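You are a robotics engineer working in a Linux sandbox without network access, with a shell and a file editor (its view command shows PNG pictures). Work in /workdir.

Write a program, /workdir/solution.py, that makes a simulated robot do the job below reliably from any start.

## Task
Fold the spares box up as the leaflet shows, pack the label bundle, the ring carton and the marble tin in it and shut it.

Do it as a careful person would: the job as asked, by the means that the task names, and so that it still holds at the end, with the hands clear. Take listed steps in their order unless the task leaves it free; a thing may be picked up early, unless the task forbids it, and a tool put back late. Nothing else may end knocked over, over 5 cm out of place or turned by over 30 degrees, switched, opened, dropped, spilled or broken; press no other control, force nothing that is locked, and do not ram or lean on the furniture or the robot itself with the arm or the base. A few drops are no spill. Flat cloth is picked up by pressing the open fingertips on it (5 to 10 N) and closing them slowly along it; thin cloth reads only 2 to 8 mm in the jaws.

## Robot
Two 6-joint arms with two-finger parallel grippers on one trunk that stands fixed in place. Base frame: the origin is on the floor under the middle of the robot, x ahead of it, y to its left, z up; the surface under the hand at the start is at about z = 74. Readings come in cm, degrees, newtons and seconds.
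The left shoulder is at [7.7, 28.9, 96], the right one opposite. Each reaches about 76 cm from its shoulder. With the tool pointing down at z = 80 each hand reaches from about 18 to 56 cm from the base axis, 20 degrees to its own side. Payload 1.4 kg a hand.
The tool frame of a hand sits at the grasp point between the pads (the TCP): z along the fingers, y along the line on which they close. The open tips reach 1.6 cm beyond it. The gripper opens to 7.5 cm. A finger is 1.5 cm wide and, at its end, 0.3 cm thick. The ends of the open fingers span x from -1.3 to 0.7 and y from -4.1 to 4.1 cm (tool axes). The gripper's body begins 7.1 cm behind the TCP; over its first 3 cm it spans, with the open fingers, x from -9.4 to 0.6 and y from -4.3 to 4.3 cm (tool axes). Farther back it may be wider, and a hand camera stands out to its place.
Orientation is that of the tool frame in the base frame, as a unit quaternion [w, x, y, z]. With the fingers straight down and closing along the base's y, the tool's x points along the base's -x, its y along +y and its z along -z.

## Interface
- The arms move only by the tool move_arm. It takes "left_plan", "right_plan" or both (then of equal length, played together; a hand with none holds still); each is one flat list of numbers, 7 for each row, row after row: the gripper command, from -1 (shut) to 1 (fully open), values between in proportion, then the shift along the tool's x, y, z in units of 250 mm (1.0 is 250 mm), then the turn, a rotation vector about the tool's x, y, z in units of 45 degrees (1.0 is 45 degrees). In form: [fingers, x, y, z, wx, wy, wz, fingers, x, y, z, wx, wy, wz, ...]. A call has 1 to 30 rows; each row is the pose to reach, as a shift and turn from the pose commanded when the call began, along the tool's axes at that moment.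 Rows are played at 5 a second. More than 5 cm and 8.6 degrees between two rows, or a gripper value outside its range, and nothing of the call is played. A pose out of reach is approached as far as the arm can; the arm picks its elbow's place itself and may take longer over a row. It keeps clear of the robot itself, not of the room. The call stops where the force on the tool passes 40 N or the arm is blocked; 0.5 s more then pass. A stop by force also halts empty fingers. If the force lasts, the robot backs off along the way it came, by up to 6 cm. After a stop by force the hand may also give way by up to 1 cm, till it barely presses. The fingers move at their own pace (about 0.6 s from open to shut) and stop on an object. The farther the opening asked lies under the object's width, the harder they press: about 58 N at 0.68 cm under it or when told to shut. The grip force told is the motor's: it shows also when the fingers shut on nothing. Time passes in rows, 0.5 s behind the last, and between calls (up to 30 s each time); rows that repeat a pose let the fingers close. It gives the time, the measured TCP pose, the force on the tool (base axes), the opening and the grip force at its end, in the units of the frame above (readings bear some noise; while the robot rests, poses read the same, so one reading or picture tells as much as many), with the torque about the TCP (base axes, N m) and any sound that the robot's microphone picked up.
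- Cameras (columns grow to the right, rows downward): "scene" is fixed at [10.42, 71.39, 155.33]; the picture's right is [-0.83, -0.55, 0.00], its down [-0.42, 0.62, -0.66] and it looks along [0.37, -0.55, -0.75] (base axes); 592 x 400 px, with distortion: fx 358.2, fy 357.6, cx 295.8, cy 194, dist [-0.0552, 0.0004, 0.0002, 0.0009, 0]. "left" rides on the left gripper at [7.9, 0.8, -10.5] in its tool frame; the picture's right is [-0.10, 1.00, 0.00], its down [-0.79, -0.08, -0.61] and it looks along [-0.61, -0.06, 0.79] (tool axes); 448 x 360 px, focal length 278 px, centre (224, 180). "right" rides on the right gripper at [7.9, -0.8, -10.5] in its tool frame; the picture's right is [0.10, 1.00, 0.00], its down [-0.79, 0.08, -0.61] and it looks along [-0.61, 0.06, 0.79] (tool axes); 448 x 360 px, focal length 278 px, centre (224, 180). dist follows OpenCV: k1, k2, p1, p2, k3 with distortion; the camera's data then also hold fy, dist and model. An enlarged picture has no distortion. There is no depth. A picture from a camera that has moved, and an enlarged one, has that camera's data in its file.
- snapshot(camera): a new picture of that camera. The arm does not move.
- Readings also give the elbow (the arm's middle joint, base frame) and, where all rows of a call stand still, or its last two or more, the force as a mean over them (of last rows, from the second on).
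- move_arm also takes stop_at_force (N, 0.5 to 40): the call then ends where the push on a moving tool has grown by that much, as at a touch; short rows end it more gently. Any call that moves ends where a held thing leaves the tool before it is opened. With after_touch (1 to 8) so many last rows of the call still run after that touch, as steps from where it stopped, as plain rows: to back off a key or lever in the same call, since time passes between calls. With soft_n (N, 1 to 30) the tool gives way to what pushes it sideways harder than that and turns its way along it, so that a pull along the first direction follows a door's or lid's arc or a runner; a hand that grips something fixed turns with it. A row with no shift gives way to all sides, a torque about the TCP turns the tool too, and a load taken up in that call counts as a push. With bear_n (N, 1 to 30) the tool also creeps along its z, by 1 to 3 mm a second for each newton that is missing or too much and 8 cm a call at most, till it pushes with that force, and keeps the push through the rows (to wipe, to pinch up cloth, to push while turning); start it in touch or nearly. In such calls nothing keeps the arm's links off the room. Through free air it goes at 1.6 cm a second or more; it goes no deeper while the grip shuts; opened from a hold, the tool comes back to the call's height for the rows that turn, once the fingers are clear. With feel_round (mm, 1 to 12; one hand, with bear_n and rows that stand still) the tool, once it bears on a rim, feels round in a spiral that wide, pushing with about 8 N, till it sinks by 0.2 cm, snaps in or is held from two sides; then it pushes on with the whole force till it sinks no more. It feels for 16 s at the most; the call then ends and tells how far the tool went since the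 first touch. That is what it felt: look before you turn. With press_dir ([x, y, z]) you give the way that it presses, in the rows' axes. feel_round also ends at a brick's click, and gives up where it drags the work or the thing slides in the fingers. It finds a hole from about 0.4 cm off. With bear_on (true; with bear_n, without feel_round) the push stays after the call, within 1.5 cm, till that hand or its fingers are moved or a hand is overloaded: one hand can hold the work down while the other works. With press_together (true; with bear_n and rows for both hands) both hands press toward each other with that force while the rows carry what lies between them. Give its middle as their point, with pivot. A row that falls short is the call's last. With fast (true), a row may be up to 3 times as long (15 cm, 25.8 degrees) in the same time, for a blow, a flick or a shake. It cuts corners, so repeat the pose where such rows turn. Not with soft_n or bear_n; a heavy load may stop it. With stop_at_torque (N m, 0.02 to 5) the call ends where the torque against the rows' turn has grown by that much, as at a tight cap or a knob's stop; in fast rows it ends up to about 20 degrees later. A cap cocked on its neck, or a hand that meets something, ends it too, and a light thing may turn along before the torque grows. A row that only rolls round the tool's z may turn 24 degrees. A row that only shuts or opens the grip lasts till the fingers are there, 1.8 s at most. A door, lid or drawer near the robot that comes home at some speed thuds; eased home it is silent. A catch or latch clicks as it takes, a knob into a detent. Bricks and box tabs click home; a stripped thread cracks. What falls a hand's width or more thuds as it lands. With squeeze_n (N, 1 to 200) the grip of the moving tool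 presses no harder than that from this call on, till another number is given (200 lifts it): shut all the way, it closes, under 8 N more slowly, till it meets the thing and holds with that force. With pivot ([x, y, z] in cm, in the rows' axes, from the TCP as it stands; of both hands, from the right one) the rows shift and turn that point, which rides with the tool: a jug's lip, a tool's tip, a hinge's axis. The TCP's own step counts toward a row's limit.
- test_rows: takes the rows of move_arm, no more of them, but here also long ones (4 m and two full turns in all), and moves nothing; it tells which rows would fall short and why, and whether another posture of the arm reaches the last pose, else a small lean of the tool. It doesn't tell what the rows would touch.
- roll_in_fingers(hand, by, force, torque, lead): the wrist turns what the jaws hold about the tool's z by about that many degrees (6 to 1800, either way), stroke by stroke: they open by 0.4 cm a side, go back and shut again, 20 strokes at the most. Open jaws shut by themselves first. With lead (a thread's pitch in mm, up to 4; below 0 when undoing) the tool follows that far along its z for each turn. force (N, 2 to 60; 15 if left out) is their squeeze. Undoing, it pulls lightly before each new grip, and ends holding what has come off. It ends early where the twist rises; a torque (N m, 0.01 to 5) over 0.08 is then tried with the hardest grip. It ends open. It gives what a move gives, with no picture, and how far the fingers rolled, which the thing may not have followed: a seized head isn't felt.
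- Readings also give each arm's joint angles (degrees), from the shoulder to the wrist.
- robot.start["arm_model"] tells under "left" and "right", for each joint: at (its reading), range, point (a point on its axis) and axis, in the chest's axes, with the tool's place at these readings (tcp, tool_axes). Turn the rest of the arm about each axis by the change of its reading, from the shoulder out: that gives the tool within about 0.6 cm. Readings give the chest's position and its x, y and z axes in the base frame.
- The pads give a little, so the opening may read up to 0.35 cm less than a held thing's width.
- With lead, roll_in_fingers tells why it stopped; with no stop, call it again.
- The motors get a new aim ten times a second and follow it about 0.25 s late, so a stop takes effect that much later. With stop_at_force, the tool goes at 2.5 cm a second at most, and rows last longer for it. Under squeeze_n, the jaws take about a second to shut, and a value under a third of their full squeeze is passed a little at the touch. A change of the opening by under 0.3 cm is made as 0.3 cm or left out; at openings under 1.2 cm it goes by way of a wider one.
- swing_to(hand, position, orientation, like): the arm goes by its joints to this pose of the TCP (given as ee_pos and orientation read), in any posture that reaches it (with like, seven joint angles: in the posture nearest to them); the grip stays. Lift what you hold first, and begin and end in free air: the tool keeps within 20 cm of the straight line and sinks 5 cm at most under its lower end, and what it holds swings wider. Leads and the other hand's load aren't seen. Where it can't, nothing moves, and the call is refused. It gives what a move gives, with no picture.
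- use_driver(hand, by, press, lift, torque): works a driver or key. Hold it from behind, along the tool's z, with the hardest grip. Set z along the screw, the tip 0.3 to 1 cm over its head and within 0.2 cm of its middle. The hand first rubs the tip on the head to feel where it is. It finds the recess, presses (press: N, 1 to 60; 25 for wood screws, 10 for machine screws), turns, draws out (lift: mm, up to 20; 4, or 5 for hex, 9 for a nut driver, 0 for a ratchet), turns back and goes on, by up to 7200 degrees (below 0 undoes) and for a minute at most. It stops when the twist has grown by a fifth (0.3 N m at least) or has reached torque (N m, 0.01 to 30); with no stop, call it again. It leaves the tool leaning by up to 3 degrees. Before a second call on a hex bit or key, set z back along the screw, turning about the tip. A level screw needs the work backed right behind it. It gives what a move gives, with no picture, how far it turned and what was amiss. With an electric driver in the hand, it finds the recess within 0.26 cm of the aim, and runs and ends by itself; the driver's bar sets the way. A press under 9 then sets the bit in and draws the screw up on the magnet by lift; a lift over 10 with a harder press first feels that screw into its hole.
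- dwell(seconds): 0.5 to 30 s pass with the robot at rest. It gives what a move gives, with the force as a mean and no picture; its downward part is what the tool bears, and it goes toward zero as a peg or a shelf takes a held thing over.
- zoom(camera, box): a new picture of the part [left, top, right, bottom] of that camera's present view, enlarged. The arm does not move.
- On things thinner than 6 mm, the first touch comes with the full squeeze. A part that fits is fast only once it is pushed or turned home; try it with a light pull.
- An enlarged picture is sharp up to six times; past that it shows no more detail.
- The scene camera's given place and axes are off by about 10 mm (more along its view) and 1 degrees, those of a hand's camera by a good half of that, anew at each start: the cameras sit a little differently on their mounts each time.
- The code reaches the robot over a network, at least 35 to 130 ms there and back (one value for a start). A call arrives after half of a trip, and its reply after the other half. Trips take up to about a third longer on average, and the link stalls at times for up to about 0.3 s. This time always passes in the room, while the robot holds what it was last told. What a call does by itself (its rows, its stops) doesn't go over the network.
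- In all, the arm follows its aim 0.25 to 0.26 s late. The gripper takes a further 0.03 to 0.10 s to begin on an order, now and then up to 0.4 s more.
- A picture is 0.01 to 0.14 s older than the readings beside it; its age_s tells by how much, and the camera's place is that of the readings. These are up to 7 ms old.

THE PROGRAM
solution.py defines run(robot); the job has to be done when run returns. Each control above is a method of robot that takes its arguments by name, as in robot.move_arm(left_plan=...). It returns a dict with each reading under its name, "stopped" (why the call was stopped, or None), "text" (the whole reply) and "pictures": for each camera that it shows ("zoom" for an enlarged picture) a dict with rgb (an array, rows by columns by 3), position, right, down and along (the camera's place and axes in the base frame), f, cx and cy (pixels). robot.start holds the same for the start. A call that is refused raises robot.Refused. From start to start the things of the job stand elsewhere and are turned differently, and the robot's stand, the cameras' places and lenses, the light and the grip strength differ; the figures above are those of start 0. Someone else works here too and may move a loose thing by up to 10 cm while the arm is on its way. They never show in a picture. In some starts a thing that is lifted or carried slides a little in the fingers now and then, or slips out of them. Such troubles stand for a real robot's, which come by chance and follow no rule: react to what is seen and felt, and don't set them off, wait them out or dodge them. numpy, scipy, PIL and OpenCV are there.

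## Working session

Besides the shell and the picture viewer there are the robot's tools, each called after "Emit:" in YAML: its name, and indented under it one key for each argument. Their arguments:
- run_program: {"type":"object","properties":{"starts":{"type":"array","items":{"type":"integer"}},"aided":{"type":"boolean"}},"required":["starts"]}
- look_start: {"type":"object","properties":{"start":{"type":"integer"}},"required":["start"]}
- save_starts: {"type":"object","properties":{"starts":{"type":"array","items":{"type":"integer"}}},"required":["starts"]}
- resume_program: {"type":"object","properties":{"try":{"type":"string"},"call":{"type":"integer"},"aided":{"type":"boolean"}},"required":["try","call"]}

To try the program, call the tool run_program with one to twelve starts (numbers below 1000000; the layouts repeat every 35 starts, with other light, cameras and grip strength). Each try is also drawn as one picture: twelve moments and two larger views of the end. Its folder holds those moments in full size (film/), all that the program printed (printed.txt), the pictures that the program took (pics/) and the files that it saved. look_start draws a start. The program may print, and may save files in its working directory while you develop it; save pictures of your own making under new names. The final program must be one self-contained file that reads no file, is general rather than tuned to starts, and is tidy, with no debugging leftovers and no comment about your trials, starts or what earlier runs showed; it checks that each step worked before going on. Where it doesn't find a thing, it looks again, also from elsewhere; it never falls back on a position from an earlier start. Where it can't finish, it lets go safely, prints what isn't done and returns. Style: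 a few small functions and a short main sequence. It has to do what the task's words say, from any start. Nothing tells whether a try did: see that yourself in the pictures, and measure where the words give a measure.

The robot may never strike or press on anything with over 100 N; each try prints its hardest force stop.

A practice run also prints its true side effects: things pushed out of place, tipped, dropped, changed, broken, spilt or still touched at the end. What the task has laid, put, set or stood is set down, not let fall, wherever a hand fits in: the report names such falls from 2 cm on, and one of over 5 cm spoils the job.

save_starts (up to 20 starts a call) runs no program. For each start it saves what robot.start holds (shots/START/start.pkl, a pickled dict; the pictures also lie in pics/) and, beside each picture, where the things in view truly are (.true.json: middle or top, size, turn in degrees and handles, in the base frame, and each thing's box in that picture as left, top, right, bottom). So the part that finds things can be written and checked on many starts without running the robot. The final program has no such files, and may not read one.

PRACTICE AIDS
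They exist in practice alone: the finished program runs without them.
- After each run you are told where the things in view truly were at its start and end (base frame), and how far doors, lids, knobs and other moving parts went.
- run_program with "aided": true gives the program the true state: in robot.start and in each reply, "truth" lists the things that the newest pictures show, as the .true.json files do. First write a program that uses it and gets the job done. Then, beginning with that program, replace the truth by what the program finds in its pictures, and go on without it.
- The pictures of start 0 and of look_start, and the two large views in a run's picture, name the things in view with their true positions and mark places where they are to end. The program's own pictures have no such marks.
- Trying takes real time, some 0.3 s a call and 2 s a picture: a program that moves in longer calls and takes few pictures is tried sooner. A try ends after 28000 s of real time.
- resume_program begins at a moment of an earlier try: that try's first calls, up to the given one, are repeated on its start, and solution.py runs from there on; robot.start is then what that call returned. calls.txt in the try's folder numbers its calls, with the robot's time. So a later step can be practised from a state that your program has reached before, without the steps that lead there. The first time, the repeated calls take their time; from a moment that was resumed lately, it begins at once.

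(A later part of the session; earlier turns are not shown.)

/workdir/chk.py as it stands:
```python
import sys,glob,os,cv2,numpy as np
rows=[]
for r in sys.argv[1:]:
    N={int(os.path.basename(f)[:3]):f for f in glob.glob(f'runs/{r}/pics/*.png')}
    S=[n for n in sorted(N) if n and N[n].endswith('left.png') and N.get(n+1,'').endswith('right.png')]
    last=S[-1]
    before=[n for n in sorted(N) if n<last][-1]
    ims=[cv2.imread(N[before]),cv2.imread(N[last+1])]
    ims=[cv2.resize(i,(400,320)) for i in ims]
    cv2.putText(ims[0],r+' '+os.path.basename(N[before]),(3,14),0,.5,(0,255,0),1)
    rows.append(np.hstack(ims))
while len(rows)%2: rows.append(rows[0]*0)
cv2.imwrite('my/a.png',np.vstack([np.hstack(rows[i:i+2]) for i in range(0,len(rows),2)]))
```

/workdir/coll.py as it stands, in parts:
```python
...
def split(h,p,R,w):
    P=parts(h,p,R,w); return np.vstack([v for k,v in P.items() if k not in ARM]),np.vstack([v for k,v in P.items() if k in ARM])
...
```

Emit:
run_program:
  starts: [72,73,74,75,76,77,78,79,80,81]
  aided: false

```text
start 72: the program ran to its end; ended at 1228 s after 483 calls; force stops 0; side effects: none; picture: runs/155_start72/film.png
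truly, at the start (base frame, cm): spares box middle [47.1, 8.2, 74.1], turned 19.0 degrees; label bundle middle [72.2, -13.6, 74.9], turned -3.0 degrees; spares box inside top [47.0, 8.3, 74.3], turned 19.0 degrees; ring carton middle [49.9, -20.5, 75.0], turned 115.0 degrees; marble tin middle [38.3, -17.4, 75.0], turned -80.0 degrees; spindle gear middle [48.9, -28.5, 77.5], turned -90.0 degrees; spares box left front ear middle [38.4, -5.9, 74.1], turned to -0.0 degrees (shut 90.0, open 0.0); big gear middle [39.4, -36.5, 77.0], turned -90.0 degrees; spares box left side middle [35.0, 4.0, 74.1], turned to 0.0 degrees (shut 90.0, open 0.0); spares box left back ear middle [31.6, 13.9, 74.1], turned to 0.0 degrees (shut 90.0, open 0.0); spares box inner wall middle [52.4, -7.5, 74.1], turned to -0.0 degrees (shut 90.0, open 0.0); spindle gear middle [57.4, -28.5, 77.5], turned -90.0 degrees; spares box wall top middle [51.5, -4.7, 74.1], turned to -0.0 degrees (shut 90.0, open 0.0); idler gear middle [50.4, -37.5, 75.4], turned -90.0 degrees; spares box left lid wing middle [29.2, 24.2, 74.1], turned to 0.0 degrees (shut 90.0, open 0.0); spares box front wall middle [50.5, -1.9, 74.1], turned to -0.0 degrees (shut 90.0, open 0.0)
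truly, at the end (base frame, cm): big gear middle [39.4, -36.5, 77.0], turned -90.0 degrees; spindle gear middle [48.9, -28.5, 77.5], turned -90.0 degrees; idler gear middle [50.4, -37.5, 75.4], turned -90.0 degrees; filling nozzle middle [43.4, 63.0, 76.5], turned -90.0 degrees; spindle gear middle [57.4, -28.5, 77.5], turned -90.0 degrees; spares box back wall middle [38.8, 12.4, 76.8], turned to 87.8 degrees (shut 90.0, open 0.0); spares box wall top middle [37.2, -3.1, 79.5], turned to 88.8 degrees (shut 90.0, open 0.0); gear guard middle [40.4, -61.0, 75.2], turned -90.0 degrees; filling nozzle middle [50.9, 63.0, 76.5], turned -90.0 degrees; spares box inner wall middle [37.3, -2.7, 76.9], turned to 90.4 degrees (shut 90.0, open 0.0); spares box left lid wing middle [28.6, 5.9, 77.1], turned to 96.8 degrees (shut 90.0, open 0.0); spares box lid middle [38.1, 5.2, 79.1], turned to 94.8 degrees (shut 90.0, open 0.0); spares box left side middle [27.9, 5.5, 76.8], turned to 89.7 degrees (shut 90.0, open 0.0); crank middle [64.4, -38.4, 77.8], turned -90.0 degrees; crank rest middle [64.4, -38.5, 75.4], turned -90.0 degrees; filling nozzle middle [58.4, 63.0, 76.5], turned -90.0 degrees
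truly, parts that move: spares box left front ear turns from 90 (shut) to 0 (open) degrees: -0 at the start, -25.3 to 146.8 on the way, 89.6 at the end; spares box left side turns from 90 (shut) to 0 (open) degrees: 0 at the start, -3.1 to 145.5 on the way, 89.7 at the end; spares box left back ear turns from 90 (shut) to 0 (open) degrees: 0 at the start, -25.3 to 163.8 on the way, 89.6 at the end; spares box inner wall turns from 90 (shut) to 0 (open) degrees: -0 at the start, -1.7 to 110.9 on the way, 90.4 at the end; spares box wall top turns from 90 (shut) to 0 (open) degrees: -0 at the start, -0.3 to 103.1 on the way, 88.8 at the end; spares box left lid wing turns from 90 (shut) to 0 (open) degrees: 0 at the start, -6.5 to 170.1 on the way, 96.8 at the end; spares box front wall turns from 90 (shut) to 0 (open) degrees: -0 at the start, -0.9 to 91.6 on the way, 89.5 at the end; spares box back wall turns from 90 (shut) to 0 (open) degrees: -0 at the start, -1.4 to 90.5 on the way, 87.8 at the end

start 73: the program ran to its end; ended at 1106 s after 430 calls; force stops 0; side effects: none; picture: runs/155_start73/film.png
truly, at the start (base frame, cm): spares box middle [29.1, 19.1, 74.1], turned -3.0 degrees; label bundle middle [48.9, -14.4, 74.9], turned 178.0 degrees; spares box inside top [29.1, 19.3, 74.3], turned -3.0 degrees; ring carton middle [44.3, -6.3, 75.0], turned -85.0 degrees; marble tin middle [24.8, -12.3, 75.0], turned -108.0 degrees; spindle gear middle [33.9, -23.5, 77.5], turned -90.0 degrees; spares box front wall middle [28.5, 8.5, 74.1], turned to -0.0 degrees (shut 90.0, open 0.0); spindle gear middle [42.4, -23.5, 77.5], turned -90.0 degrees; spares box wall top middle [28.3, 5.5, 74.1], turned to -0.0 degrees (shut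 90.0, open 0.0); spares box inner wall middle [28.2, 2.6, 74.1], turned to -0.0 degrees (shut 90.0, open 0.0); spares box right side middle [41.9, 18.4, 74.1], turned to 0.0 degrees (shut 90.0, open 0.0); spares box right front ear middle [41.3, 7.9, 74.1], turned to -0.0 degrees (shut 90.0, open 0.0); spares box left side middle [16.3, 19.8, 74.1], turned to 0.0 degrees (shut 90.0, open 0.0); spares box back wall middle [29.6, 29.6, 74.1], turned to -0.0 degrees (shut 90.0, open 0.0); big gear middle [24.4, -31.5, 77.0], turned -90.0 degrees; spares box right back ear middle [42.4, 28.9, 74.1], turned to 0.0 degrees (shut 90.0, open 0.0)
truly, at the end (base frame, cm): big gear middle [24.4, -31.5, 77.0], turned -90.0 degrees; idler gear middle [35.4, -32.5, 75.4], turned -90.0 degrees; spindle gear middle [33.9, -23.5, 77.5], turned -90.0 degrees; spindle gear middle [42.4, -23.5, 77.5], turned -90.0 degrees; crank middle [49.4, -33.4, 77.8], turned -90.0 degrees; crank rest middle [49.4, -33.5, 75.4], turned -90.0 degrees; gear guard middle [25.4, -56.0, 75.2], turned -90.0 degrees; spares box back wall middle [38.2, 12.0, 76.8], turned to 87.8 degrees (shut 90.0, open 0.0); filling nozzle middle [35.9, 68.0, 76.5], turned -90.0 degrees; spares box inner wall middle [37.6, -3.2, 76.9], turned to 90.5 degrees (shut 90.0, open 0.0); filling nozzle middle [43.4, 68.0, 76.5], turned -90.0 degrees; spares box lid middle [38.0, 4.7, 79.1], turned to 94.8 degrees (shut 90.0, open 0.0); spares box left lid wing middle [28.5, 4.8, 77.1], turned to 97.0 degrees (shut 90.0, open 0.0); spares box left side middle [27.8, 4.4, 76.8], turned to 89.7 degrees (shut 90.0, open 0.0); star knob middle [52.4, 68.0, 76.3], turned -90.0 degrees; leaflet middle [65.6, 17.3, 87.3], turned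 -86.0 degrees
truly, parts that move: spares box front wall turns from 90 (shut) to 0 (open) degrees: -0 at the start, -0 to 91 on the way, 89.5 at the end; spares box wall top turns from 90 (shut) to 0 (open) degrees: -0 at the start, -0.1 to 104.6 on the way, 88.8 at the end; spares box inner wall turns from 90 (shut) to 0 (open) degrees: -0 at the start, -1.1 to 109.7 on the way, 90.5 at the end; spares box right side turns from 90 (shut) to 0 (open) degrees: 0 at the start, 0 to 146.5 on the way, 89.7 at the end; spares box right front ear turns from 90 (shut) to 0 (open) degrees: -0 at the start, -27.9 to 154.5 on the way, 89.6 at the end; spares box left side turns from 90 (shut) to 0 (open) degrees: 0 at the start, 0 to 145.8 on the way, 89.7 at the end; spares box back wall turns from 90 (shut) to 0 (open) degrees: -0 at the start, -0.5 to 90.5 on the way, 87.8 at the end; spares box right back ear turns from 90 (shut) to 0 (open) degrees: 0 at the start, -27.8 to 161.4 on the way, 89.6 at the end

start 74: the program ran to its end; ended at 1089 s after 455 calls; force stops 0; side effects: none; picture: runs/155_start74/film.png
truly, at the start (base frame, cm): spares box middle [45.4, 15.8, 74.1], turned 9.0 degrees; label bundle middle [56.2, -7.8, 74.9], turned -160.0 degrees; spares box inside top [45.3, 15.9, 74.3], turned 9.0 degrees; ring carton middle [46.5, -17.4, 75.0], turned -21.0 degrees; marble tin middle [37.4, -20.9, 75.0], turned -89.0 degrees; spares box left side middle [32.7, 13.8, 74.1], turned to 0.0 degrees (shut 90.0, open 0.0); spares box left front ear middle [34.3, 3.4, 74.1], turned to -0.0 degrees (shut 90.0, open 0.0); spares box left back ear middle [31.1, 24.2, 74.1], turned to 0.0 degrees (shut 90.0, open 0.0); spares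 box front wall middle [47.0, 5.3, 74.1], turned to -0.0 degrees (shut 90.0, open 0.0); spares box wall top middle [47.4, 2.3, 74.1], turned to -0.0 degrees (shut 90.0, open 0.0); big gear middle [39.4, -36.5, 77.0], turned -90.0 degrees; spares box inner wall middle [47.9, -0.6, 74.1], turned to -0.0 degrees (shut 90.0, open 0.0); spares box back wall middle [43.7, 26.2, 74.1], turned to -0.0 degrees (shut 90.0, open 0.0); gear guard middle [40.4, -61.0, 75.2], turned -90.0 degrees; spares box left lid wing middle [30.5, 34.7, 74.1], turned to 0.0 degrees (shut 90.0, open 0.0); spares box right side middle [58.0, 17.7, 74.1], turned to 0.0 degrees (shut 90.0, open 0.0)
truly, at the end (base frame, cm): big gear middle [39.4, -36.5, 77.0], turned -90.0 degrees; spindle gear middle [48.9, -28.5, 77.5], turned -90.0 degrees; idler gear middle [50.4, -37.5, 75.4], turned -90.0 degrees; spindle gear middle [57.4, -28.5, 77.5], turned -90.0 degrees; filling nozzle middle [43.4, 63.0, 76.5], turned -90.0 degrees; spares box wall top middle [37.1, -5.1, 79.5], turned to 89.6 degrees (shut 90.0, open 0.0); spares box front wall middle [37.1, -5.4, 76.8], turned to 89.5 degrees (shut 90.0, open 0.0); spares box back wall middle [37.4, 10.5, 76.8], turned to 87.8 degrees (shut 90.0, open 0.0); spares box inner wall middle [37.1, -4.7, 76.8], turned to 89.7 degrees (shut 90.0, open 0.0); gear guard middle [40.4, -61.0, 75.2], turned -90.0 degrees; filling nozzle middle [50.9, 63.0, 76.5], turned -90.0 degrees; crank middle [64.4, -38.4, 77.8], turned -90.0 degrees; crank rest middle [64.4, -38.5, 75.4], turned -90.0 degrees; check valve middle [44.4, 71.5, 75.6], turned -90.0 degrees; spares box lid middle [37.3, 3.2, 79.1], turned to 94.8 degrees (shut 90.0, open 0.0); spares box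 left side middle [27.1, 2.7, 76.8], turned to 89.7 degrees (shut 90.0, open 0.0)
truly, parts that move: spares box left side turns from 90 (shut) to 0 (open) degrees: 0 at the start, -4 to 145.4 on the way, 89.7 at the end; spares box left front ear turns from 90 (shut) to 0 (open) degrees: -0 at the start, -24.9 to 148.3 on the way, 89.6 at the end; spares box left back ear turns from 90 (shut) to 0 (open) degrees: 0 at the start, -24.9 to 161.8 on the way, 89.5 at the end; spares box front wall turns from 90 (shut) to 0 (open) degrees: -0 at the start, -0 to 91.4 on the way, 89.5 at the end; spares box wall top turns from 90 (shut) to 0 (open) degrees: -0 at the start, -0.1 to 104.9 on the way, 89.6 at the end; spares box inner wall turns from 90 (shut) to 0 (open) degrees: -0 at the start, -0.6 to 109.5 on the way, 89.7 at the end; spares box back wall turns from 90 (shut) to 0 (open) degrees: -0 at the start, -1.8 to 90.5 on the way, 87.8 at the end; spares box left lid wing turns from 90 (shut) to 0 (open) degrees: 0 at the start, -8.3 to 167.7 on the way, 95 at the end

start 75: the program ran to its end; ended at 1153 s after 456 calls; force stops 0; side effects: none; picture: runs/155_start75/film.png
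truly, at the start (base frame, cm): spares box middle [41.3, 19.2, 74.1], turned -17.0 degrees; label bundle middle [54.2, -4.0, 74.9], turned -26.0 degrees; spares box inside top [41.3, 19.3, 74.3], turned -17.0 degrees; ring carton middle [48.9, -16.2, 75.0], turned -152.0 degrees; marble tin middle [36.2, -12.0, 75.0], turned -176.0 degrees; spindle gear middle [43.9, -23.5, 77.5], turned -90.0 degrees; spares box inner wall middle [36.4, 3.4, 74.1], turned to -0.0 degrees (shut 90.0, open 0.0); spares box left front ear middle [26.0, 12.9, 74.1], turned to -0.0 degrees (shut 90.0, open 0.0); spares box left side middle [29.0, 22.9, 74.1], turned to 0.0 degrees (shut 90.0, open 0.0); spares box wall top middle [37.3, 6.2, 74.1], turned to -0.0 degrees (shut 90.0, open 0.0); big gear middle [34.4, -31.5, 77.0], turned -90.0 degrees; spares box front wall middle [38.2, 9.1, 74.1], turned to -0.0 degrees (shut 90.0, open 0.0); spindle gear middle [52.4, -23.5, 77.5], turned -90.0 degrees; spares box left back ear middle [32.2, 33.0, 74.1], turned to 0.0 degrees (shut 90.0, open 0.0); idler gear middle [45.4, -32.5, 75.4], turned -90.0 degrees; spares box right front ear middle [50.4, 5.3, 74.1], turned to -0.0 degrees (shut 90.0, open 0.0)
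truly, at the end (base frame, cm): big gear middle [34.4, -31.5, 77.0], turned -90.0 degrees; idler gear middle [45.4, -32.5, 75.4], turned -90.0 degrees; spindle gear middle [43.9, -23.5, 77.5], turned -90.0 degrees; spindle gear middle [52.4, -23.5, 77.5], turned -90.0 degrees; gear guard middle [35.4, -56.0, 75.2], turned -90.0 degrees; spares box back wall middle [38.6, 12.1, 76.8], turned to 87.8 degrees (shut 90.0, open 0.0); crank middle [59.4, -33.4, 77.8], turned -90.0 degrees; spares box wall top middle [38.5, -3.5, 79.5], turned to 88.5 degrees (shut 90.0, open 0.0); crank rest middle [59.4, -33.5, 75.4], turned -90.0 degrees; filling nozzle middle [38.4, 68.0, 76.5], turned -90.0 degrees; spares box inner wall middle [38.5, -3.1, 76.9], turned to 90.8 degrees (shut 90.0, open 0.0); filling nozzle middle [45.9, 68.0, 76.5], turned -90.0 degrees; spares box lid middle [38.6, 4.8, 79.1], turned to 94.8 degrees (shut 90.0, open 0.0); spares box left side middle [28.4, 4.1, 76.8], turned to 89.7 degrees (shut 90.0, open 0.0); filling nozzle middle [53.4, 68.0, 76.5], turned -90.0 degrees; check valve middle [39.4, 76.5, 75.6], turned -90.0 degrees
truly, parts that move: spares box inner wall turns from 90 (shut) to 0 (open) degrees: -0 at the start, -1.4 to 109.5 on the way, 90.8 at the end; spares box left front ear turns from 90 (shut) to 0 (open) degrees: -0 at the start, -27.2 to 148.5 on the way, 89.6 at the end; spares box left side turns from 90 (shut) to 0 (open) degrees: 0 at the start, 0 to 146.2 on the way, 89.7 at the end; spares box wall top turns from 90 (shut) to 0 (open) degrees: -0 at the start, -0.1 to 104.9 on the way, 88.5 at the end; spares box front wall turns from 90 (shut) to 0 (open) degrees: -0 at the start, -0 to 91.6 on the way, 89.5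 at the end; spares box left back ear turns from 90 (shut) to 0 (open) degrees: 0 at the start, -27.2 to 165.3 on the way, 89.6 at the end; spares box right front ear turns from 90 (shut) to 0 (open) degrees: -0 at the start, -27.4 to 153.5 on the way, 89.6 at the end; spares box back wall turns from 90 (shut) to 0 (open) degrees: -0 at the start, -0.9 to 90.5 on the way, 87.8 at the end

start 76: the program ran to its end; ended at 1250 s after 492 calls; force stops 0; side effects: none; picture: runs/155_start76/film.png
truly, at the start (base frame, cm): spares box middle [40.2, 6.3, 74.1], turned 14.0 degrees; label bundle middle [55.2, -16.8, 74.9], turned -139.0 degrees; spares box inside top [40.2, 6.4, 74.3], turned 14.0 degrees; ring carton middle [44.0, -24.4, 75.0], turned -12.0 degrees; marble tin middle [31.1, -27.8, 75.0], turned -100.0 degrees; spares box left side middle [27.8, 3.2, 74.1], turned to 0.0 degrees (shut 90.0, open 0.0); spares box left back ear middle [25.3, 13.4, 74.1], turned to 0.0 degrees (shut 90.0, open 0.0); spares box back wall middle [37.7, 16.5, 74.1], turned to -0.0 degrees (shut 90.0, open 0.0); spares box left front ear middle [30.3, -7.0, 74.1], turned to -0.0 degrees (shut 90.0, open 0.0); spindle gear middle [43.9, -38.5, 77.5], turned -90.0 degrees; spares box left lid wing middle [23.8, 23.8, 74.1], turned to 0.0 degrees (shut 90.0, open 0.0); spares box front wall middle [42.7, -4.0, 74.1], turned to -0.0 degrees (shut 90.0, open 0.0); spares box lid middle [35.3, 26.3, 74.1], turned to -0.0 degrees (shut 90.0, open 0.0); spares box wall top middle [43.4, -6.9, 74.1], turned to -0.0 degrees (shut 90.0, open 0.0); big gear middle [34.4, -46.5, 77.0], turned -90.0 degrees; spares box right side middle [52.6, 9.3, 74.1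], turned to 0.0 degrees (shut 90.0, open 0.0)
truly, at the end (base frame, cm): spindle gear middle [43.9, -38.5, 77.5], turned -90.0 degrees; big gear middle [34.4, -46.5, 77.0], turned -90.0 degrees; filling nozzle middle [38.4, 53.0, 76.5], turned -90.0 degrees; filling nozzle middle [45.9, 53.0, 76.5], turned -90.0 degrees; idler gear middle [45.4, -47.5, 75.4], turned -90.0 degrees; spindle gear middle [52.4, -38.5, 77.5], turned -90.0 degrees; check valve middle [39.4, 61.5, 75.6], turned -90.0 degrees; filling nozzle middle [53.4, 53.0, 76.5], turned -90.0 degrees; check valve middle [45.4, 61.5, 75.6], turned -90.0 degrees; valve rack middle [45.4, 61.5, 74.8], turned -90.0 degrees; spares box back wall middle [38.2, 12.2, 76.8], turned to 87.8 degrees (shut 90.0, open 0.0); spares box wall top middle [38.1, -3.5, 79.5], turned to 89.2 degrees (shut 90.0, open 0.0); check valve middle [51.4, 61.5, 75.6], turned -90.0 degrees; spares box inner wall middle [38.1, -3.1, 76.9], turned to 90.0 degrees (shut 90.0, open 0.0); crank middle [59.4, -48.4, 77.8], turned -90.0 degrees; crank rest middle [59.4, -48.5, 75.4], turned -90.0 degrees
truly, parts that move: spares box left side turns from 90 (shut) to 0 (open) degrees: 0 at the start, 0 to 158.1 on the way, 90 at the end; spares box left back ear turns from 90 (shut) to 0 (open) degrees: 0 at the start, -68.8 to 171.2 on the way, 89.5 at the end; spares box back wall turns from 90 (shut) to 0 (open) degrees: -0 at the start, -1 to 90.5 on the way, 87.8 at the end; spares box left front ear turns from 90 (shut) to 0 (open) degrees: -0 at the start, -68.8 to 150.3 on the way, 89.6 at the end; spares box left lid wing turns from 90 (shut) to 0 (open) degrees: 0 at the start, 0 to 164.8 on the way, 95.1 at the end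; spares box front wall turns from 90 (shut) to 0 (open) degrees: -0 at the start, -0 to 90.8 on the way, 89.5 at the end; spares box lid turns from 90 (shut) to 0 (open) degrees: -0 at the start, -0.3 to 94.8 on the way, 94.8 at the end; spares box wall top turns from 90 (shut) to 0 (open) degrees: -0 at the start, -0 to 103.5 on the way, 89.2 at the end

start 77: the program ran to its end; ended at 1245 s after 517 calls; force stops 0; side effects: none; picture: runs/155_start77/film.png
truly, at the start (base frame, cm): spares box middle [35.8, 14.3, 74.1], turned -27.0 degrees; label bundle middle [47.6, -20.7, 74.9], turned 87.0 degrees; spares box inside top [35.9, 14.4, 74.3], turned -27.0 degrees; ring carton middle [38.7, -21.0, 75.0], turned 90.0 degrees; spares box wall top middle [29.6, 2.2, 74.1], turned to -0.0 degrees (shut 90.0, open 0.0); spares box front wall middle [31.0, 4.9, 74.1], turned to -0.0 degrees (shut 90.0, open 0.0); spares box inner wall middle [28.3, -0.4, 74.1], turned to -0.0 degrees (shut 90.0, open 0.0); spares box left front ear middle [19.6, 10.8, 74.1], turned to -0.0 degrees (shut 90.0, open 0.0); spindle gear middle [33.9, -33.5, 77.5], turned -90.0 degrees; spindle gear middle [42.4, -33.5, 77.5], turned -90.0 degrees; spares box left side middle [24.4, 20.1, 74.1], turned to 0.0 degrees (shut 90.0, open 0.0); spares box right front ear middle [42.4, -0.9, 74.1], turned to -0.0 degrees (shut 90.0, open 0.0); spares box right side middle [47.2, 8.4, 74.1], turned to 0.0 degrees (shut 90.0, open 0.0); idler gear middle [35.4, -42.5, 75.4], turned -90.0 degrees; big gear middle [24.4, -41.5, 77.0], turned -90.0 degrees; spares box back wall middle [40.6, 23.7, 74.1], turned to -0.0 degrees (shut 90.0, open 0.0)
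truly, at the end (base frame, cm): spindle gear middle [33.9, -33.5, 77.5], turned -90.0 degrees; spindle gear middle [42.4, -33.5, 77.5], turned -90.0 degrees; big gear middle [24.4, -41.5, 77.0], turned -90.0 degrees; idler gear middle [35.4, -42.5, 75.4], turned -90.0 degrees; filling nozzle middle [28.4, 58.0, 76.5], turned -90.0 degrees; filling nozzle middle [35.9, 58.0, 76.5], turned -90.0 degrees; crank middle [49.4, -43.4, 77.8], turned -90.0 degrees; crank rest middle [49.4, -43.5, 75.4], turned -90.0 degrees; filling nozzle middle [43.4, 58.0, 76.5], turned -90.0 degrees; spares box back wall middle [37.9, 11.8, 76.8], turned to 87.8 degrees (shut 90.0, open 0.0); check valve middle [29.4, 66.5, 75.6], turned -90.0 degrees; star knob middle [52.4, 58.0, 76.3], turned -90.0 degrees; check valve middle [35.4, 66.5, 75.6], turned -90.0 degrees; valve rack middle [35.4, 66.5, 74.8], turned -90.0 degrees; spares box wall top middle [37.0, -3.7, 79.5], turned to 87.5 degrees (shut 90.0, open 0.0); check valve middle [41.4, 66.5, 75.6], turned -90.0 degrees
truly, parts that move: spares box wall top turns from 90 (shut) to 0 (open) degrees: -0 at the start, -0.1 to 97 on the way, 87.5 at the end; spares box front wall turns from 90 (shut) to 0 (open) degrees: -0 at the start, -0.1 to 93.1 on the way, 89.5 at the end; spares box inner wall turns from 90 (shut) to 0 (open) degrees: -0 at the start, -2.2 to 109.6 on the way, 91.8 at the end; spares box left front ear turns from 90 (shut) to 0 (open) degrees: -0 at the start, -24.3 to 147.7 on the way, 89.6 at the end; spares box left side turns from 90 (shut) to 0 (open) degrees: 0 at the start, 0 to 145.1 on the way, 89.7 at the end; spares box right front ear turns from 90 (shut) to 0 (open) degrees: -0 at the start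, -24.6 to 158.2 on the way, 89.6 at the end; spares box right side turns from 90 (shut) to 0 (open) degrees: 0 at the start, 0 to 145.3 on the way, 89.7 at the end; spares box back wall turns from 90 (shut) to 0 (open) degrees: -0 at the start, -1.1 to 90.5 on the way, 87.8 at the end
A step was broken off: the inner wall has caught on something
A step was broken off: stopped in row 12 (right hand): the held thing left the tool; the commanded pose is now the measured one

start 78: the program ran to its end; ended at 1322 s after 530 calls; force stops 0; side effects: none; picture: runs/155_start78/film.png
truly, at the start (base frame, cm): spares box middle [39.5, 22.3, 74.1], turned -17.0 degrees; label bundle middle [49.3, -7.9, 74.9], turned 107.0 degrees; spares box inside top [39.5, 22.5, 74.3], turned -17.0 degrees; ring carton middle [60.0, -9.2, 75.0], turned 91.0 degrees; marble tin middle [32.8, -7.3, 75.0], turned 46.0 degrees; spares box left side middle [27.2, 26.0, 74.1], turned to 0.0 degrees (shut 90.0, open 0.0); spares box back wall middle [42.5, 32.4, 74.1], turned to -0.0 degrees (shut 90.0, open 0.0); spares box left back ear middle [30.3, 36.0, 74.1], turned to 0.0 degrees (shut 90.0, open 0.0); spares box front wall middle [36.5, 12.2, 74.1], turned to -0.0 degrees (shut 90.0, open 0.0); spares box left front ear middle [24.2, 15.9, 74.1], turned to -0.0 degrees (shut 90.0, open 0.0); spindle gear middle [43.9, -23.5, 77.5], turned -90.0 degrees; spares box wall top middle [35.6, 9.3, 74.1], turned to -0.0 degrees (shut 90.0, open 0.0); spares box inner wall middle [34.8, 6.5, 74.1], turned to -0.0 degrees (shut 90.0, open 0.0); spares box right side middle [51.8, 18.6, 74.1], turned to 0.0 degrees (shut 90.0, open 0.0); spares box lid middle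 [45.4, 42.1, 74.1], turned to 0.0 degrees (shut 90.0, open 0.0); spares box left lid wing middle [34.3, 45.8, 74.1], turned to 0.0 degrees (shut 90.0, open 0.0)
truly, at the end (base frame, cm): big gear middle [34.4, -31.5, 77.0], turned -90.0 degrees; idler gear middle [45.4, -32.5, 75.4], turned -90.0 degrees; spindle gear middle [43.9, -23.5, 77.5], turned -90.0 degrees; spindle gear middle [52.4, -23.5, 77.5], turned -90.0 degrees; gear guard middle [35.4, -56.0, 75.2], turned -90.0 degrees; spares box back wall middle [37.3, 10.9, 76.8], turned to 87.8 degrees (shut 90.0, open 0.0); crank middle [59.4, -33.4, 77.8], turned -90.0 degrees; filling nozzle middle [38.4, 68.0, 76.5], turned -90.0 degrees; crank rest middle [59.4, -33.5, 75.4], turned -90.0 degrees; filling nozzle middle [45.9, 68.0, 76.5], turned -90.0 degrees; spares box lid middle [37.0, 3.6, 79.1], turned to 94.7 degrees (shut 90.0, open 0.0); spares box left lid wing middle [27.5, 3.8, 77.1], turned to 97.5 degrees (shut 90.0, open 0.0); spares box left side middle [26.8, 3.3, 76.8], turned to 89.7 degrees (shut 90.0, open 0.0); filling nozzle middle [53.4, 68.0, 76.5], turned -90.0 degrees; valve rack middle [45.4, 76.5, 74.8], turned -90.0 degrees
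truly, parts that move: spares box left side turns from 90 (shut) to 0 (open) degrees: 0 at the start, 0 to 145.4 on the way, 89.7 at the end; spares box back wall turns from 90 (shut) to 0 (open) degrees: -0 at the start, -1.5 to 90.6 on the way, 87.8 at the end; spares box left back ear turns from 90 (shut) to 0 (open) degrees: 0 at the start, -25.1 to 166.7 on the way, 89.6 at the end; spares box front wall turns from 90 (shut) to 0 (open) degrees: -0 at the start, -0.1 to 90.8 on the way, 89.5 at the end; spares box left front ear turns from 90 (shut) to 0 (open) degrees: -0 at the start, -25.2 to 148.5 on the way, 89.6 at the end; spares box wall top turns from 90 (shut) to 0 (open) degrees: -0 at the start, -0.3 to 96.2 on the way, 88.1 at the end; spares box inner wall turns from 90 (shut) to 0 (open) degrees: -0 at the start, -1.4 to 109.8 on the way, 91.1 at the end; spares box right side turns from 90 (shut) to 0 (open) degrees: 0 at the start, 0 to 147.4 on the way, 89.7 at the end

start 79: the program ran to its end; ended at 1423 s after 623 calls; force stops 0; side effects: none; picture: runs/155_start79/film.png
truly, at the start (base frame, cm): spares box middle [46.8, 9.4, 74.1], turned -41.0 degrees; label bundle middle [61.3, -11.1, 74.9], turned -100.0 degrees; spares box inside top [46.9, 9.5, 74.3], turned -41.0 degrees; ring carton middle [41.5, -16.4, 75.0], turned 142.0 degrees; marble tin middle [53.2, -15.6, 75.0], turned -2.0 degrees; spares box left side middle [37.2, 17.8, 74.1], turned to 0.0 degrees (shut 90.0, open 0.0); spares box left front ear middle [30.3, 10.0, 74.1], turned to -0.0 degrees (shut 90.0, open 0.0); spares box left back ear middle [44.2, 25.7, 74.1], turned to 0.0 degrees (shut 90.0, open 0.0); spares box front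 wall middle [39.8, 1.4, 74.1], turned to -0.0 degrees (shut 90.0, open 0.0); spares box wall top middle [37.8, -0.8, 74.1], turned to -0.0 degrees (shut 90.0, open 0.0); spares box back wall middle [53.8, 17.3, 74.1], turned to -0.0 degrees (shut 90.0, open 0.0); spares box inner wall middle [35.9, -3.0, 74.1], turned to -0.0 degrees (shut 90.0, open 0.0); big gear middle [39.4, -36.5, 77.0], turned -90.0 degrees; spares box left lid wing middle [51.9, 32.8, 74.1], turned to 0.0 degrees (shut 90.0, open 0.0); gear guard middle [40.4, -61.0, 75.2], turned -90.0 degrees; spares box lid middle [60.5, 24.8, 74.1], turned to 0.0 degrees (shut 90.0, open 0.0)
truly, at the end (base frame, cm): big gear middle [39.4, -36.5, 77.0], turned -90.0 degrees; spindle gear middle [48.9, -28.5, 77.5], turned -90.0 degrees; idler gear middle [50.4, -37.5, 75.4], turned -90.0 degrees; spindle gear middle [57.4, -28.5, 77.5], turned -90.0 degrees; spares box wall top middle [37.2, -5.5, 79.5], turned to 90.0 degrees (shut 90.0, open 0.0); spares box front wall middle [37.2, -5.8, 76.8], turned to 89.5 degrees (shut 90.0, open 0.0); spares box lid flap middle [37.3, -4.7, 76.6], turned to 84.9 degrees (shut 90.0, open 0.0); spares box back wall middle [37.6, 10.1, 76.8], turned to 87.8 degrees (shut 90.0, open 0.0); gear guard middle [40.4, -61.0, 75.2], turned -90.0 degrees; crank middle [64.4, -38.4, 77.8], turned -90.0 degrees; crank rest middle [64.4, -38.5, 75.4], turned -90.0 degrees; spares box lid middle [37.4, 2.8, 79.1], turned to 94.8 degrees (shut 90.0, open 0.0); spares box left side middle [27.3, 2.4, 76.8], turned to 89.7 degrees (shut 90.0, open 0.0); spares box left lid wing middle [27.9, 2.8, 77.1], turned to 95.5 degrees (shut 90.0, open 0.0); filling nozzle middle [58.4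, 63.0, 76.5], turned -90.0 degrees; valve rack middle [50.4, 71.5, 74.8], turned -90.0 degrees
truly, parts that move: spares box left side turns from 90 (shut) to 0 (open) degrees: 0 at the start, -4.1 to 146.5 on the way, 89.7 at the end; spares box left front ear turns from 90 (shut) to 0 (open) degrees: -0 at the start, -27.9 to 147.2 on the way, 89.6 at the end; spares box left back ear turns from 90 (shut) to 0 (open) degrees: 0 at the start, -27.9 to 163.6 on the way, 89.5 at the end; spares box front wall turns from 90 (shut) to 0 (open) degrees: -0 at the start, -0 to 92 on the way, 89.5 at the end; spares box wall top turns from 90 (shut) to 0 (open) degrees: -0 at the start, -0.1 to 105.1 on the way, 90 at the end; spares box back wall turns from 90 (shut) to 0 (open) degrees: -0 at the start, -0.9 to 90.5 on the way, 87.8 at the end; spares box inner wall turns from 90 (shut) to 0 (open) degrees: -0 at the start, -1.2 to 109.7 on the way, 89.3 at the end; spares box left lid wing turns from 90 (shut) to 0 (open) degrees: 0 at the start, -9.2 to 168.6 on the way, 95.5 at the end

start 80: the program ran to its end; ended at 1254 s after 521 calls; force stops 0; side effects: none; picture: runs/155_start80/film.png
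truly, at the start (base frame, cm): spares box middle [34.5, 15.0, 74.1], turned -10.0 degrees; label bundle middle [48.7, -7.5, 74.9], turned 27.0 degrees; spares box inside top [34.5, 15.2, 74.3], turned -10.0 degrees; ring carton middle [53.7, 4.1, 75.0], turned -112.0 degrees; marble tin middle [22.3, -12.8, 75.0], turned 153.0 degrees; spares box back wall middle [36.3, 25.4, 74.1], turned to -0.0 degrees (shut 90.0, open 0.0); spindle gear middle [33.9, -18.5, 77.5], turned -90.0 degrees; spares box inner wall middle [31.7, -1.2, 74.1], turned to -0.0 degrees (shut 90.0, open 0.0); spares box left back ear middle [23.7, 27.5, 74.1], turned to 0.0 degrees (shut 90.0, open 0.0); spares box wall top middle [32.2, 1.6, 74.1], turned to -0.0 degrees (shut 90.0, open 0.0); spindle gear middle [42.4, -18.5, 77.5], turned -90.0 degrees; spares box left side middle [21.9, 17.2, 74.1], turned to 0.0 degrees (shut 90.0, open 0.0); spares box front wall middle [32.7, 4.6, 74.1], turned to -0.0 degrees (shut 90.0, open 0.0); spares box lid middle [38.0, 35.3, 74.1], turned to 0.0 degrees (shut 90.0, open 0.0); spares box left lid wing middle [26.5, 37.7, 74.1], turned to 0.0 degrees (shut 90.0, open 0.0); spares box right back ear middle [48.9, 23.2, 74.1], turned to 0.0 degrees (shut 90.0, open 0.0)
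truly, at the end (base frame, cm): spares box middle [38.5, 4.0, 74.1], turned -1.0 degrees; idler gear middle [35.4, -27.5, 75.4], turned -90.0 degrees; big gear middle [24.4, -26.5, 77.0], turned -90.0 degrees; spindle gear middle [33.9, -18.5, 77.5], turned -90.0 degrees; crank middle [49.4, -28.4, 77.8], turned -90.0 degrees; spindle gear middle [42.4, -18.5, 77.5], turned -90.0 degrees; gear guard middle [25.4, -51.0, 75.2], turned -90.0 degrees; crank rest middle [49.4, -28.5, 75.4], turned -90.0 degrees; spares box back wall middle [38.6, 11.9, 76.8], turned to 89.1 degrees (shut 90.0, open 0.0); spares box wall top middle [38.4, -3.6, 79.5], turned to 89.1 degrees (shut 90.0, open 0.0); spares box inner wall middle [38.4, -3.2, 76.9], turned to 90.1 degrees (shut 90.0, open 0.0); spares box lid middle [38.5, 4.6, 79.1], turned to 93.5 degrees (shut 90.0, open 0.0); spares box left side middle [28.3, 4.1, 76.8], turned to 89.6 degrees (shut 90.0, open 0.0); spares box right side middle [48.7, 3.9, 76.8], turned to 89.6 degrees (shut 90.0, open 0.0); leaflet middle [68.8, -51.0, 87.3], turned -90.0 degrees; leaflet middle [69.7, 20.5, 87.3], turned -94.0 degrees
truly, parts that move: spares box back wall turns from 90 (shut) to 0 (open) degrees: -0 at the start, -0.5 to 90.5 on the way, 89.1 at the end; spares box inner wall turns from 90 (shut) to 0 (open) degrees: -0 at the start, -1.9 to 110 on the way, 90.1 at the end; spares box left back ear turns from 90 (shut) to 0 (open) degrees: 0 at the start, -27.6 to 166.6 on the way, 89.9 at the end; spares box wall top turns from 90 (shut) to 0 (open) degrees: -0 at the start, -0.1 to 103.7 on the way, 89.1 at the end; spares box left side turns from 90 (shut) to 0 (open) degrees: 0 at the start, 0 to 146.3 on the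 way, 89.6 at the end; spares box front wall turns from 90 (shut) to 0 (open) degrees: -0 at the start, -0.1 to 91.7 on the way, 89.5 at the end; spares box lid turns from 90 (shut) to 0 (open) degrees: 0 at the start, -0.6 to 93.5 on the way, 93.5 at the end; spares box left lid wing turns from 90 (shut) to 0 (open) degrees: 0 at the start, 0 to 166.5 on the way, 94.7 at the end

start 81: the program ran to its end; ended at 1134 s after 458 calls; force stops 0; side effects: none; picture: runs/155_start81/film.png
truly, at the start (base frame, cm): spares box middle [49.0, 22.1, 74.1], turned -6.0 degrees; label bundle middle [55.9, -14.9, 74.9], turned 42.0 degrees; spares box inside top [49.0, 22.2, 74.3], turned -6.0 degrees; ring carton middle [33.6, -12.7, 75.0], turned -9.0 degrees; marble tin middle [46.1, -2.6, 75.0], turned -171.0 degrees; spares box left side middle [36.2, 23.3, 74.1], turned to 0.0 degrees (shut 90.0, open 0.0); spares box left front ear middle [35.2, 12.9, 74.1], turned to -0.0 degrees (shut 90.0, open 0.0); spares box left back ear middle [37.3, 33.8, 74.1], turned to 0.0 degrees (shut 90.0, open 0.0); spares box front wall middle [47.9, 11.5, 74.1], turned to -0.0 degrees (shut 90.0, open 0.0); spares box wall top middle [47.6, 8.6, 74.1], turned to -0.0 degrees (shut 90.0, open 0.0); spares box back wall middle [50.0, 32.6, 74.1], turned to -0.0 degrees (shut 90.0, open 0.0); spares box inner wall middle [47.3, 5.6, 74.1], turned to -0.0 degrees (shut 90.0, open 0.0); spares box left lid wing middle [39.4, 44.1, 74.1], turned to 0.0 degrees (shut 90.0, open 0.0); spindle gear middle [43.9, -23.5, 77.5], turned -90.0 degrees; spares box lid middle [51.0, 42.6, 74.1], turned to 0.0 degrees (shut 90.0, open 0.0); big gear middle [34.4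, -31.5, 77.0], turned -90.0 degrees
truly, at the end (base frame, cm): big gear middle [34.4, -31.5, 77.0], turned -90.0 degrees; idler gear middle [45.4, -32.5, 75.4], turned -90.0 degrees; spindle gear middle [43.9, -23.5, 77.5], turned -90.0 degrees; gear guard middle [35.4, -56.0, 75.2], turned -90.0 degrees; spares box back wall middle [38.3, 12.9, 76.8], turned to 87.8 degrees (shut 90.0, open 0.0); crank middle [59.4, -33.4, 77.8], turned -90.0 degrees; crank rest middle [59.4, -33.5, 75.4], turned -90.0 degrees; spares box wall top middle [38.1, -2.8, 79.5], turned to 88.7 degrees (shut 90.0, open 0.0); filling nozzle middle [38.4, 68.0, 76.5], turned -90.0 degrees; spares box inner wall middle [38.1, -2.4, 76.9], turned to 90.6 degrees (shut 90.0, open 0.0); spares box lid middle [38.2, 5.6, 79.1], turned to 94.8 degrees (shut 90.0, open 0.0); filling nozzle middle [45.9, 68.0, 76.5], turned -90.0 degrees; spares box left side middle [28.0, 4.9, 76.8], turned to 89.7 degrees (shut 90.0, open 0.0); filling nozzle middle [53.4, 68.0, 76.5], turned -90.0 degrees; spares box right side middle [48.4, 4.8, 76.8], turned to 89.7 degrees (shut 90.0, open 0.0); check valve middle [39.4, 76.5, 75.6], turned -90.0 degrees
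truly, parts that move: spares box left side turns from 90 (shut) to 0 (open) degrees: 0 at the start, 0 to 146.8 on the way, 89.7 at the end; spares box left front ear turns from 90 (shut) to 0 (open) degrees: -0 at the start, -27.9 to 148.9 on the way, 89.6 at the end; spares box left back ear turns from 90 (shut) to 0 (open) degrees: 0 at the start, -27.9 to 164.9 on the way, 89.6 at the end; spares box front wall turns from 90 (shut) to 0 (open) degrees: -0 at the start, -0 to 91.9 on the way, 89.5 at the end; spares box wall top turns from 90 (shut) to 0 (open) degrees: -0 at the start, -0.3 to 98.1 on the way, 88.7 at the end; spares box back wall turns from 90 (shut) to 0 (open) degrees: -0 at the start, -1.5 to 90.5 on the way, 87.8 at the end; spares box inner wall turns from 90 (shut) to 0 (open) degrees: -0 at the start, -0.9 to 109.8 on the way, 90.6 at the end; spares box left lid wing turns from 90 (shut) to 0 (open) degrees: 0 at the start, 0 to 169 on the way, 95.6 at the end
```

```bash
cd /workdir && python3 chk.py 155_start7{2,3,4,5,6,7,8,9} 155_start8{0,1}; python3 - <<'EOF'
import cv2,glob,numpy as np
ims=[]
for s in (77,80,76,79):
    f=sorted(glob.glob(f'/workdir/runs/155_start{s}/film/*'))
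    print(s,[x.split('/')[-1] for x in f[-3:]])
    i=cv2.imread(f[-1]); ims.append(cv2.resize(i,(700,int(700*i.shape[0]/i.shape[1]))))
cv2.imwrite('/workdir/my/b.png',np.vstack([np.hstack(ims[:2]),np.hstack(ims[2:])]))
EOF
cmp core.py solution.py && cmp solution.py tmp/core_155.py && echo same
```

```text
77 ['09_871s.png', '10_1080s.png', '11_1245s.png']
80 ['09_931s.png', '10_1096s.png', '11_1254s.png']
76 ['09_919s.png', '10_1101s.png', '11_1250s.png']
79 ['09_997s.png', '10_1172s.png', '11_1423s.png']
same
```

View /workdir/my/a.png

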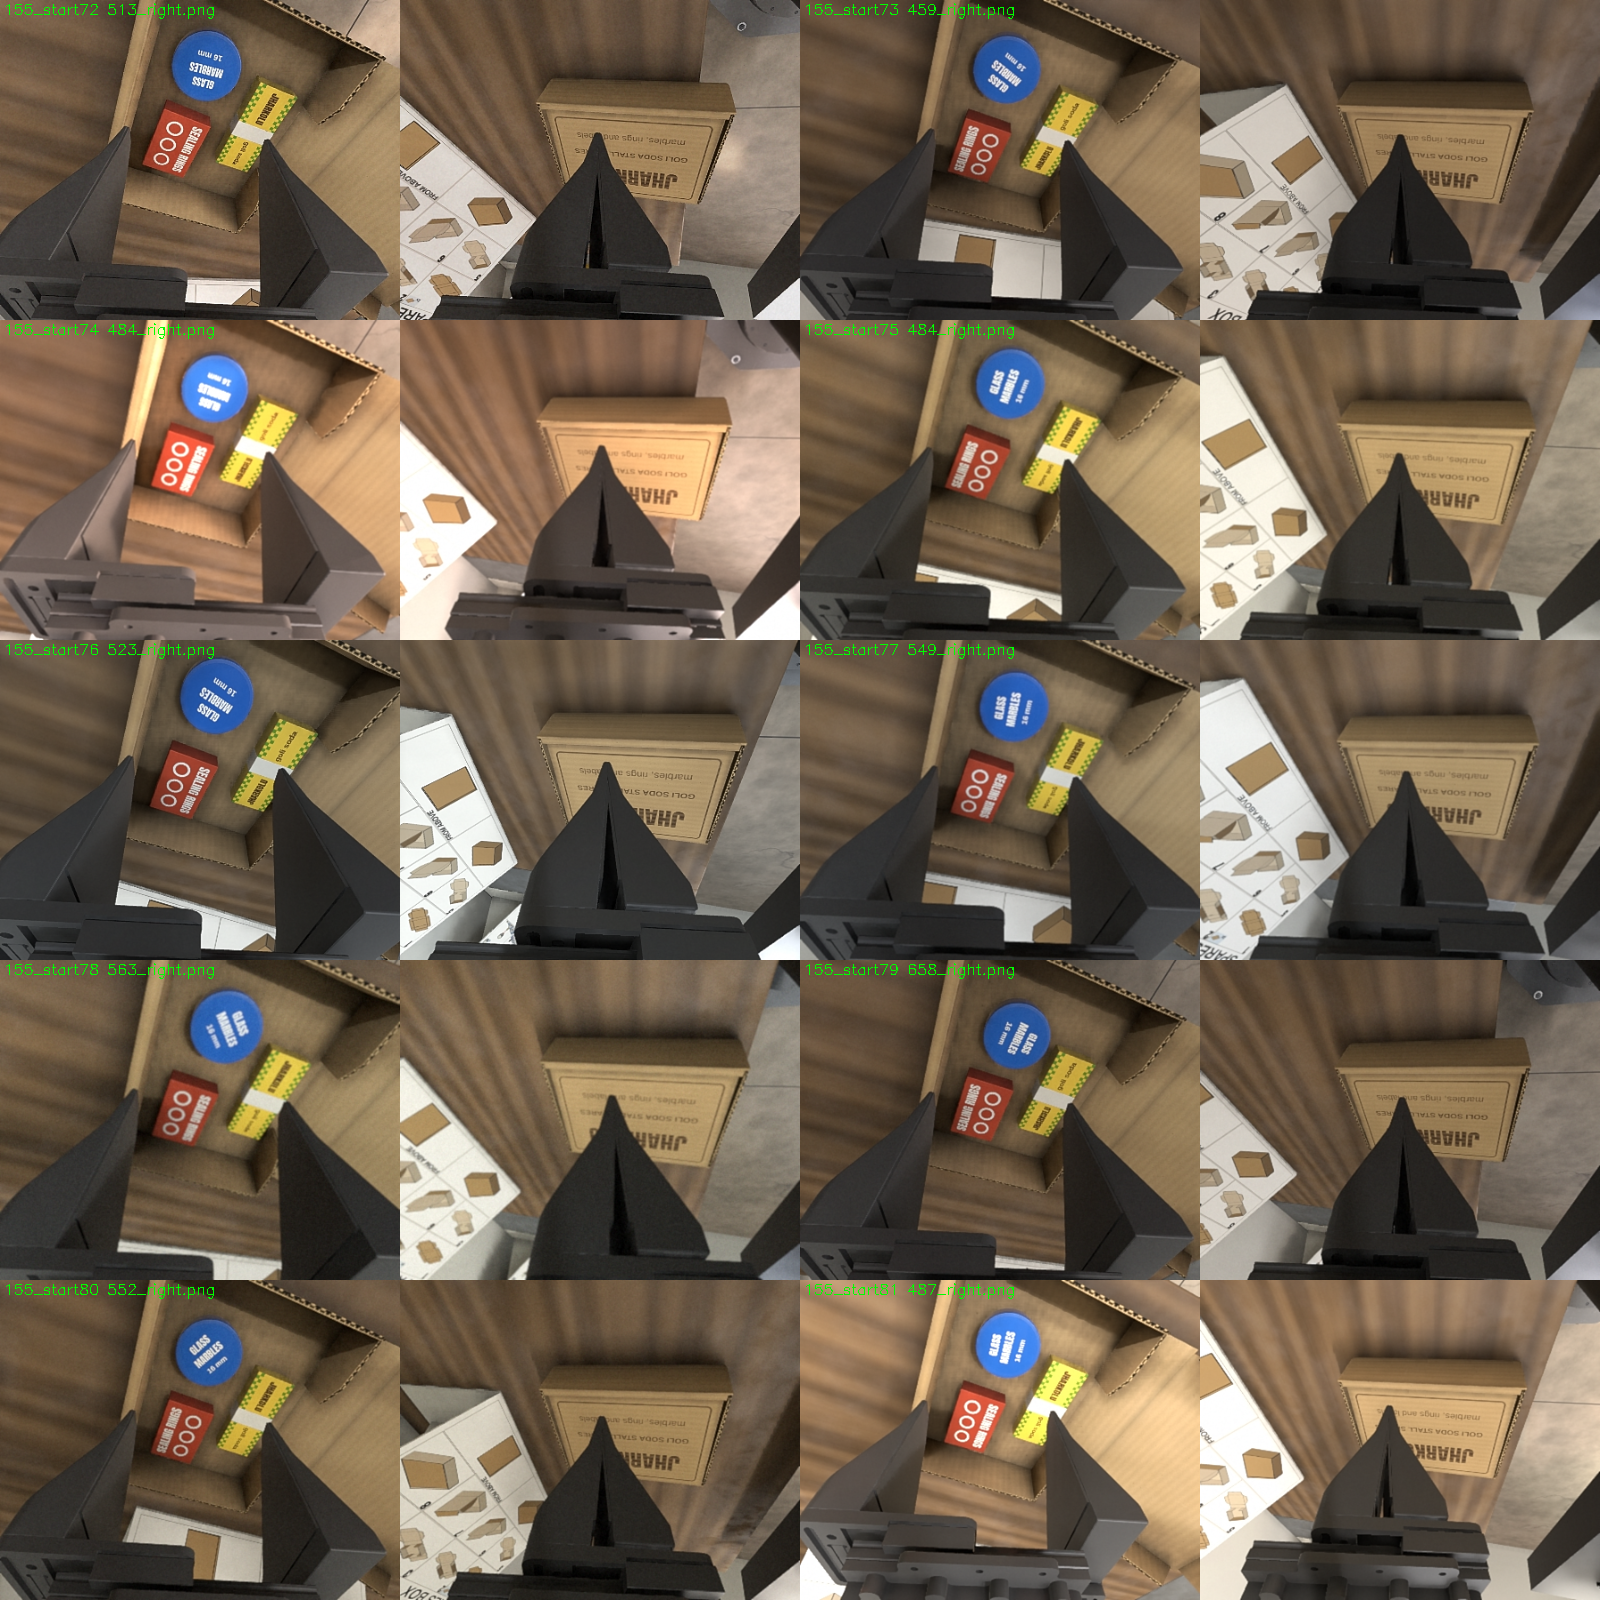

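View /workdir/my/b.png

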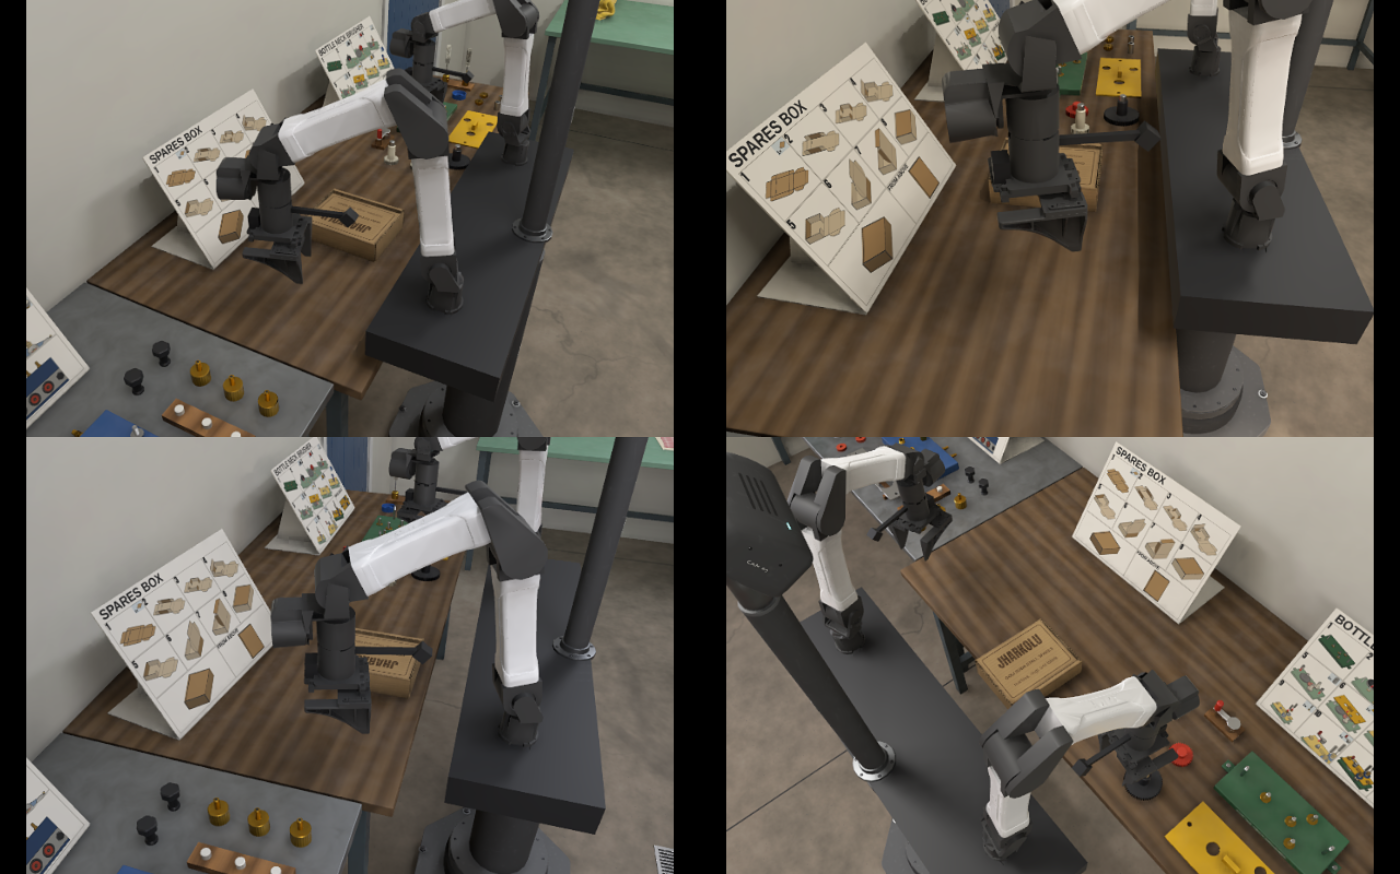

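```bash
cd /workdir && grep -n swing_to runs/155_start77/calls.txt | cut -c1-60; python3 - <<'EOF'
import glob,os,cv2,numpy as np
r='155_start77'
calls=[l.split() for l in open(f'runs/{r}/calls.txt') if l[0].isdigit()]
snaps=[int(l[0]) for l in calls if l[3] in('snapshot','zoom')]
sw=[int(l[0]) for l in calls if l[3]=='swing_to'][::2]
P=sorted(f for f in glob.glob(f'runs/{r}/pics/*.png') if not os.path.basename(f).startswith('000'))
rows=[]
for c in sw:
    k=max(i for i,s in enumerate(snaps) if s<c); print(c,snaps[k-1:k+3])
    rows.append(np.hstack([cv2.resize(cv2.imread(p),(340,272)) for p in (P[k],P[k+2])]))
cv2.imwrite('my/a.png',np.vstack(rows))
EOF
```

```text
263:263 579.4 s swing_to
264:264 580.2 s swing_to
324:324 762.0 s swing_to
325:325 762.8 s swing_to
263 [249, 250, 267, 268]
324 [313, 314, 328, 329]
```

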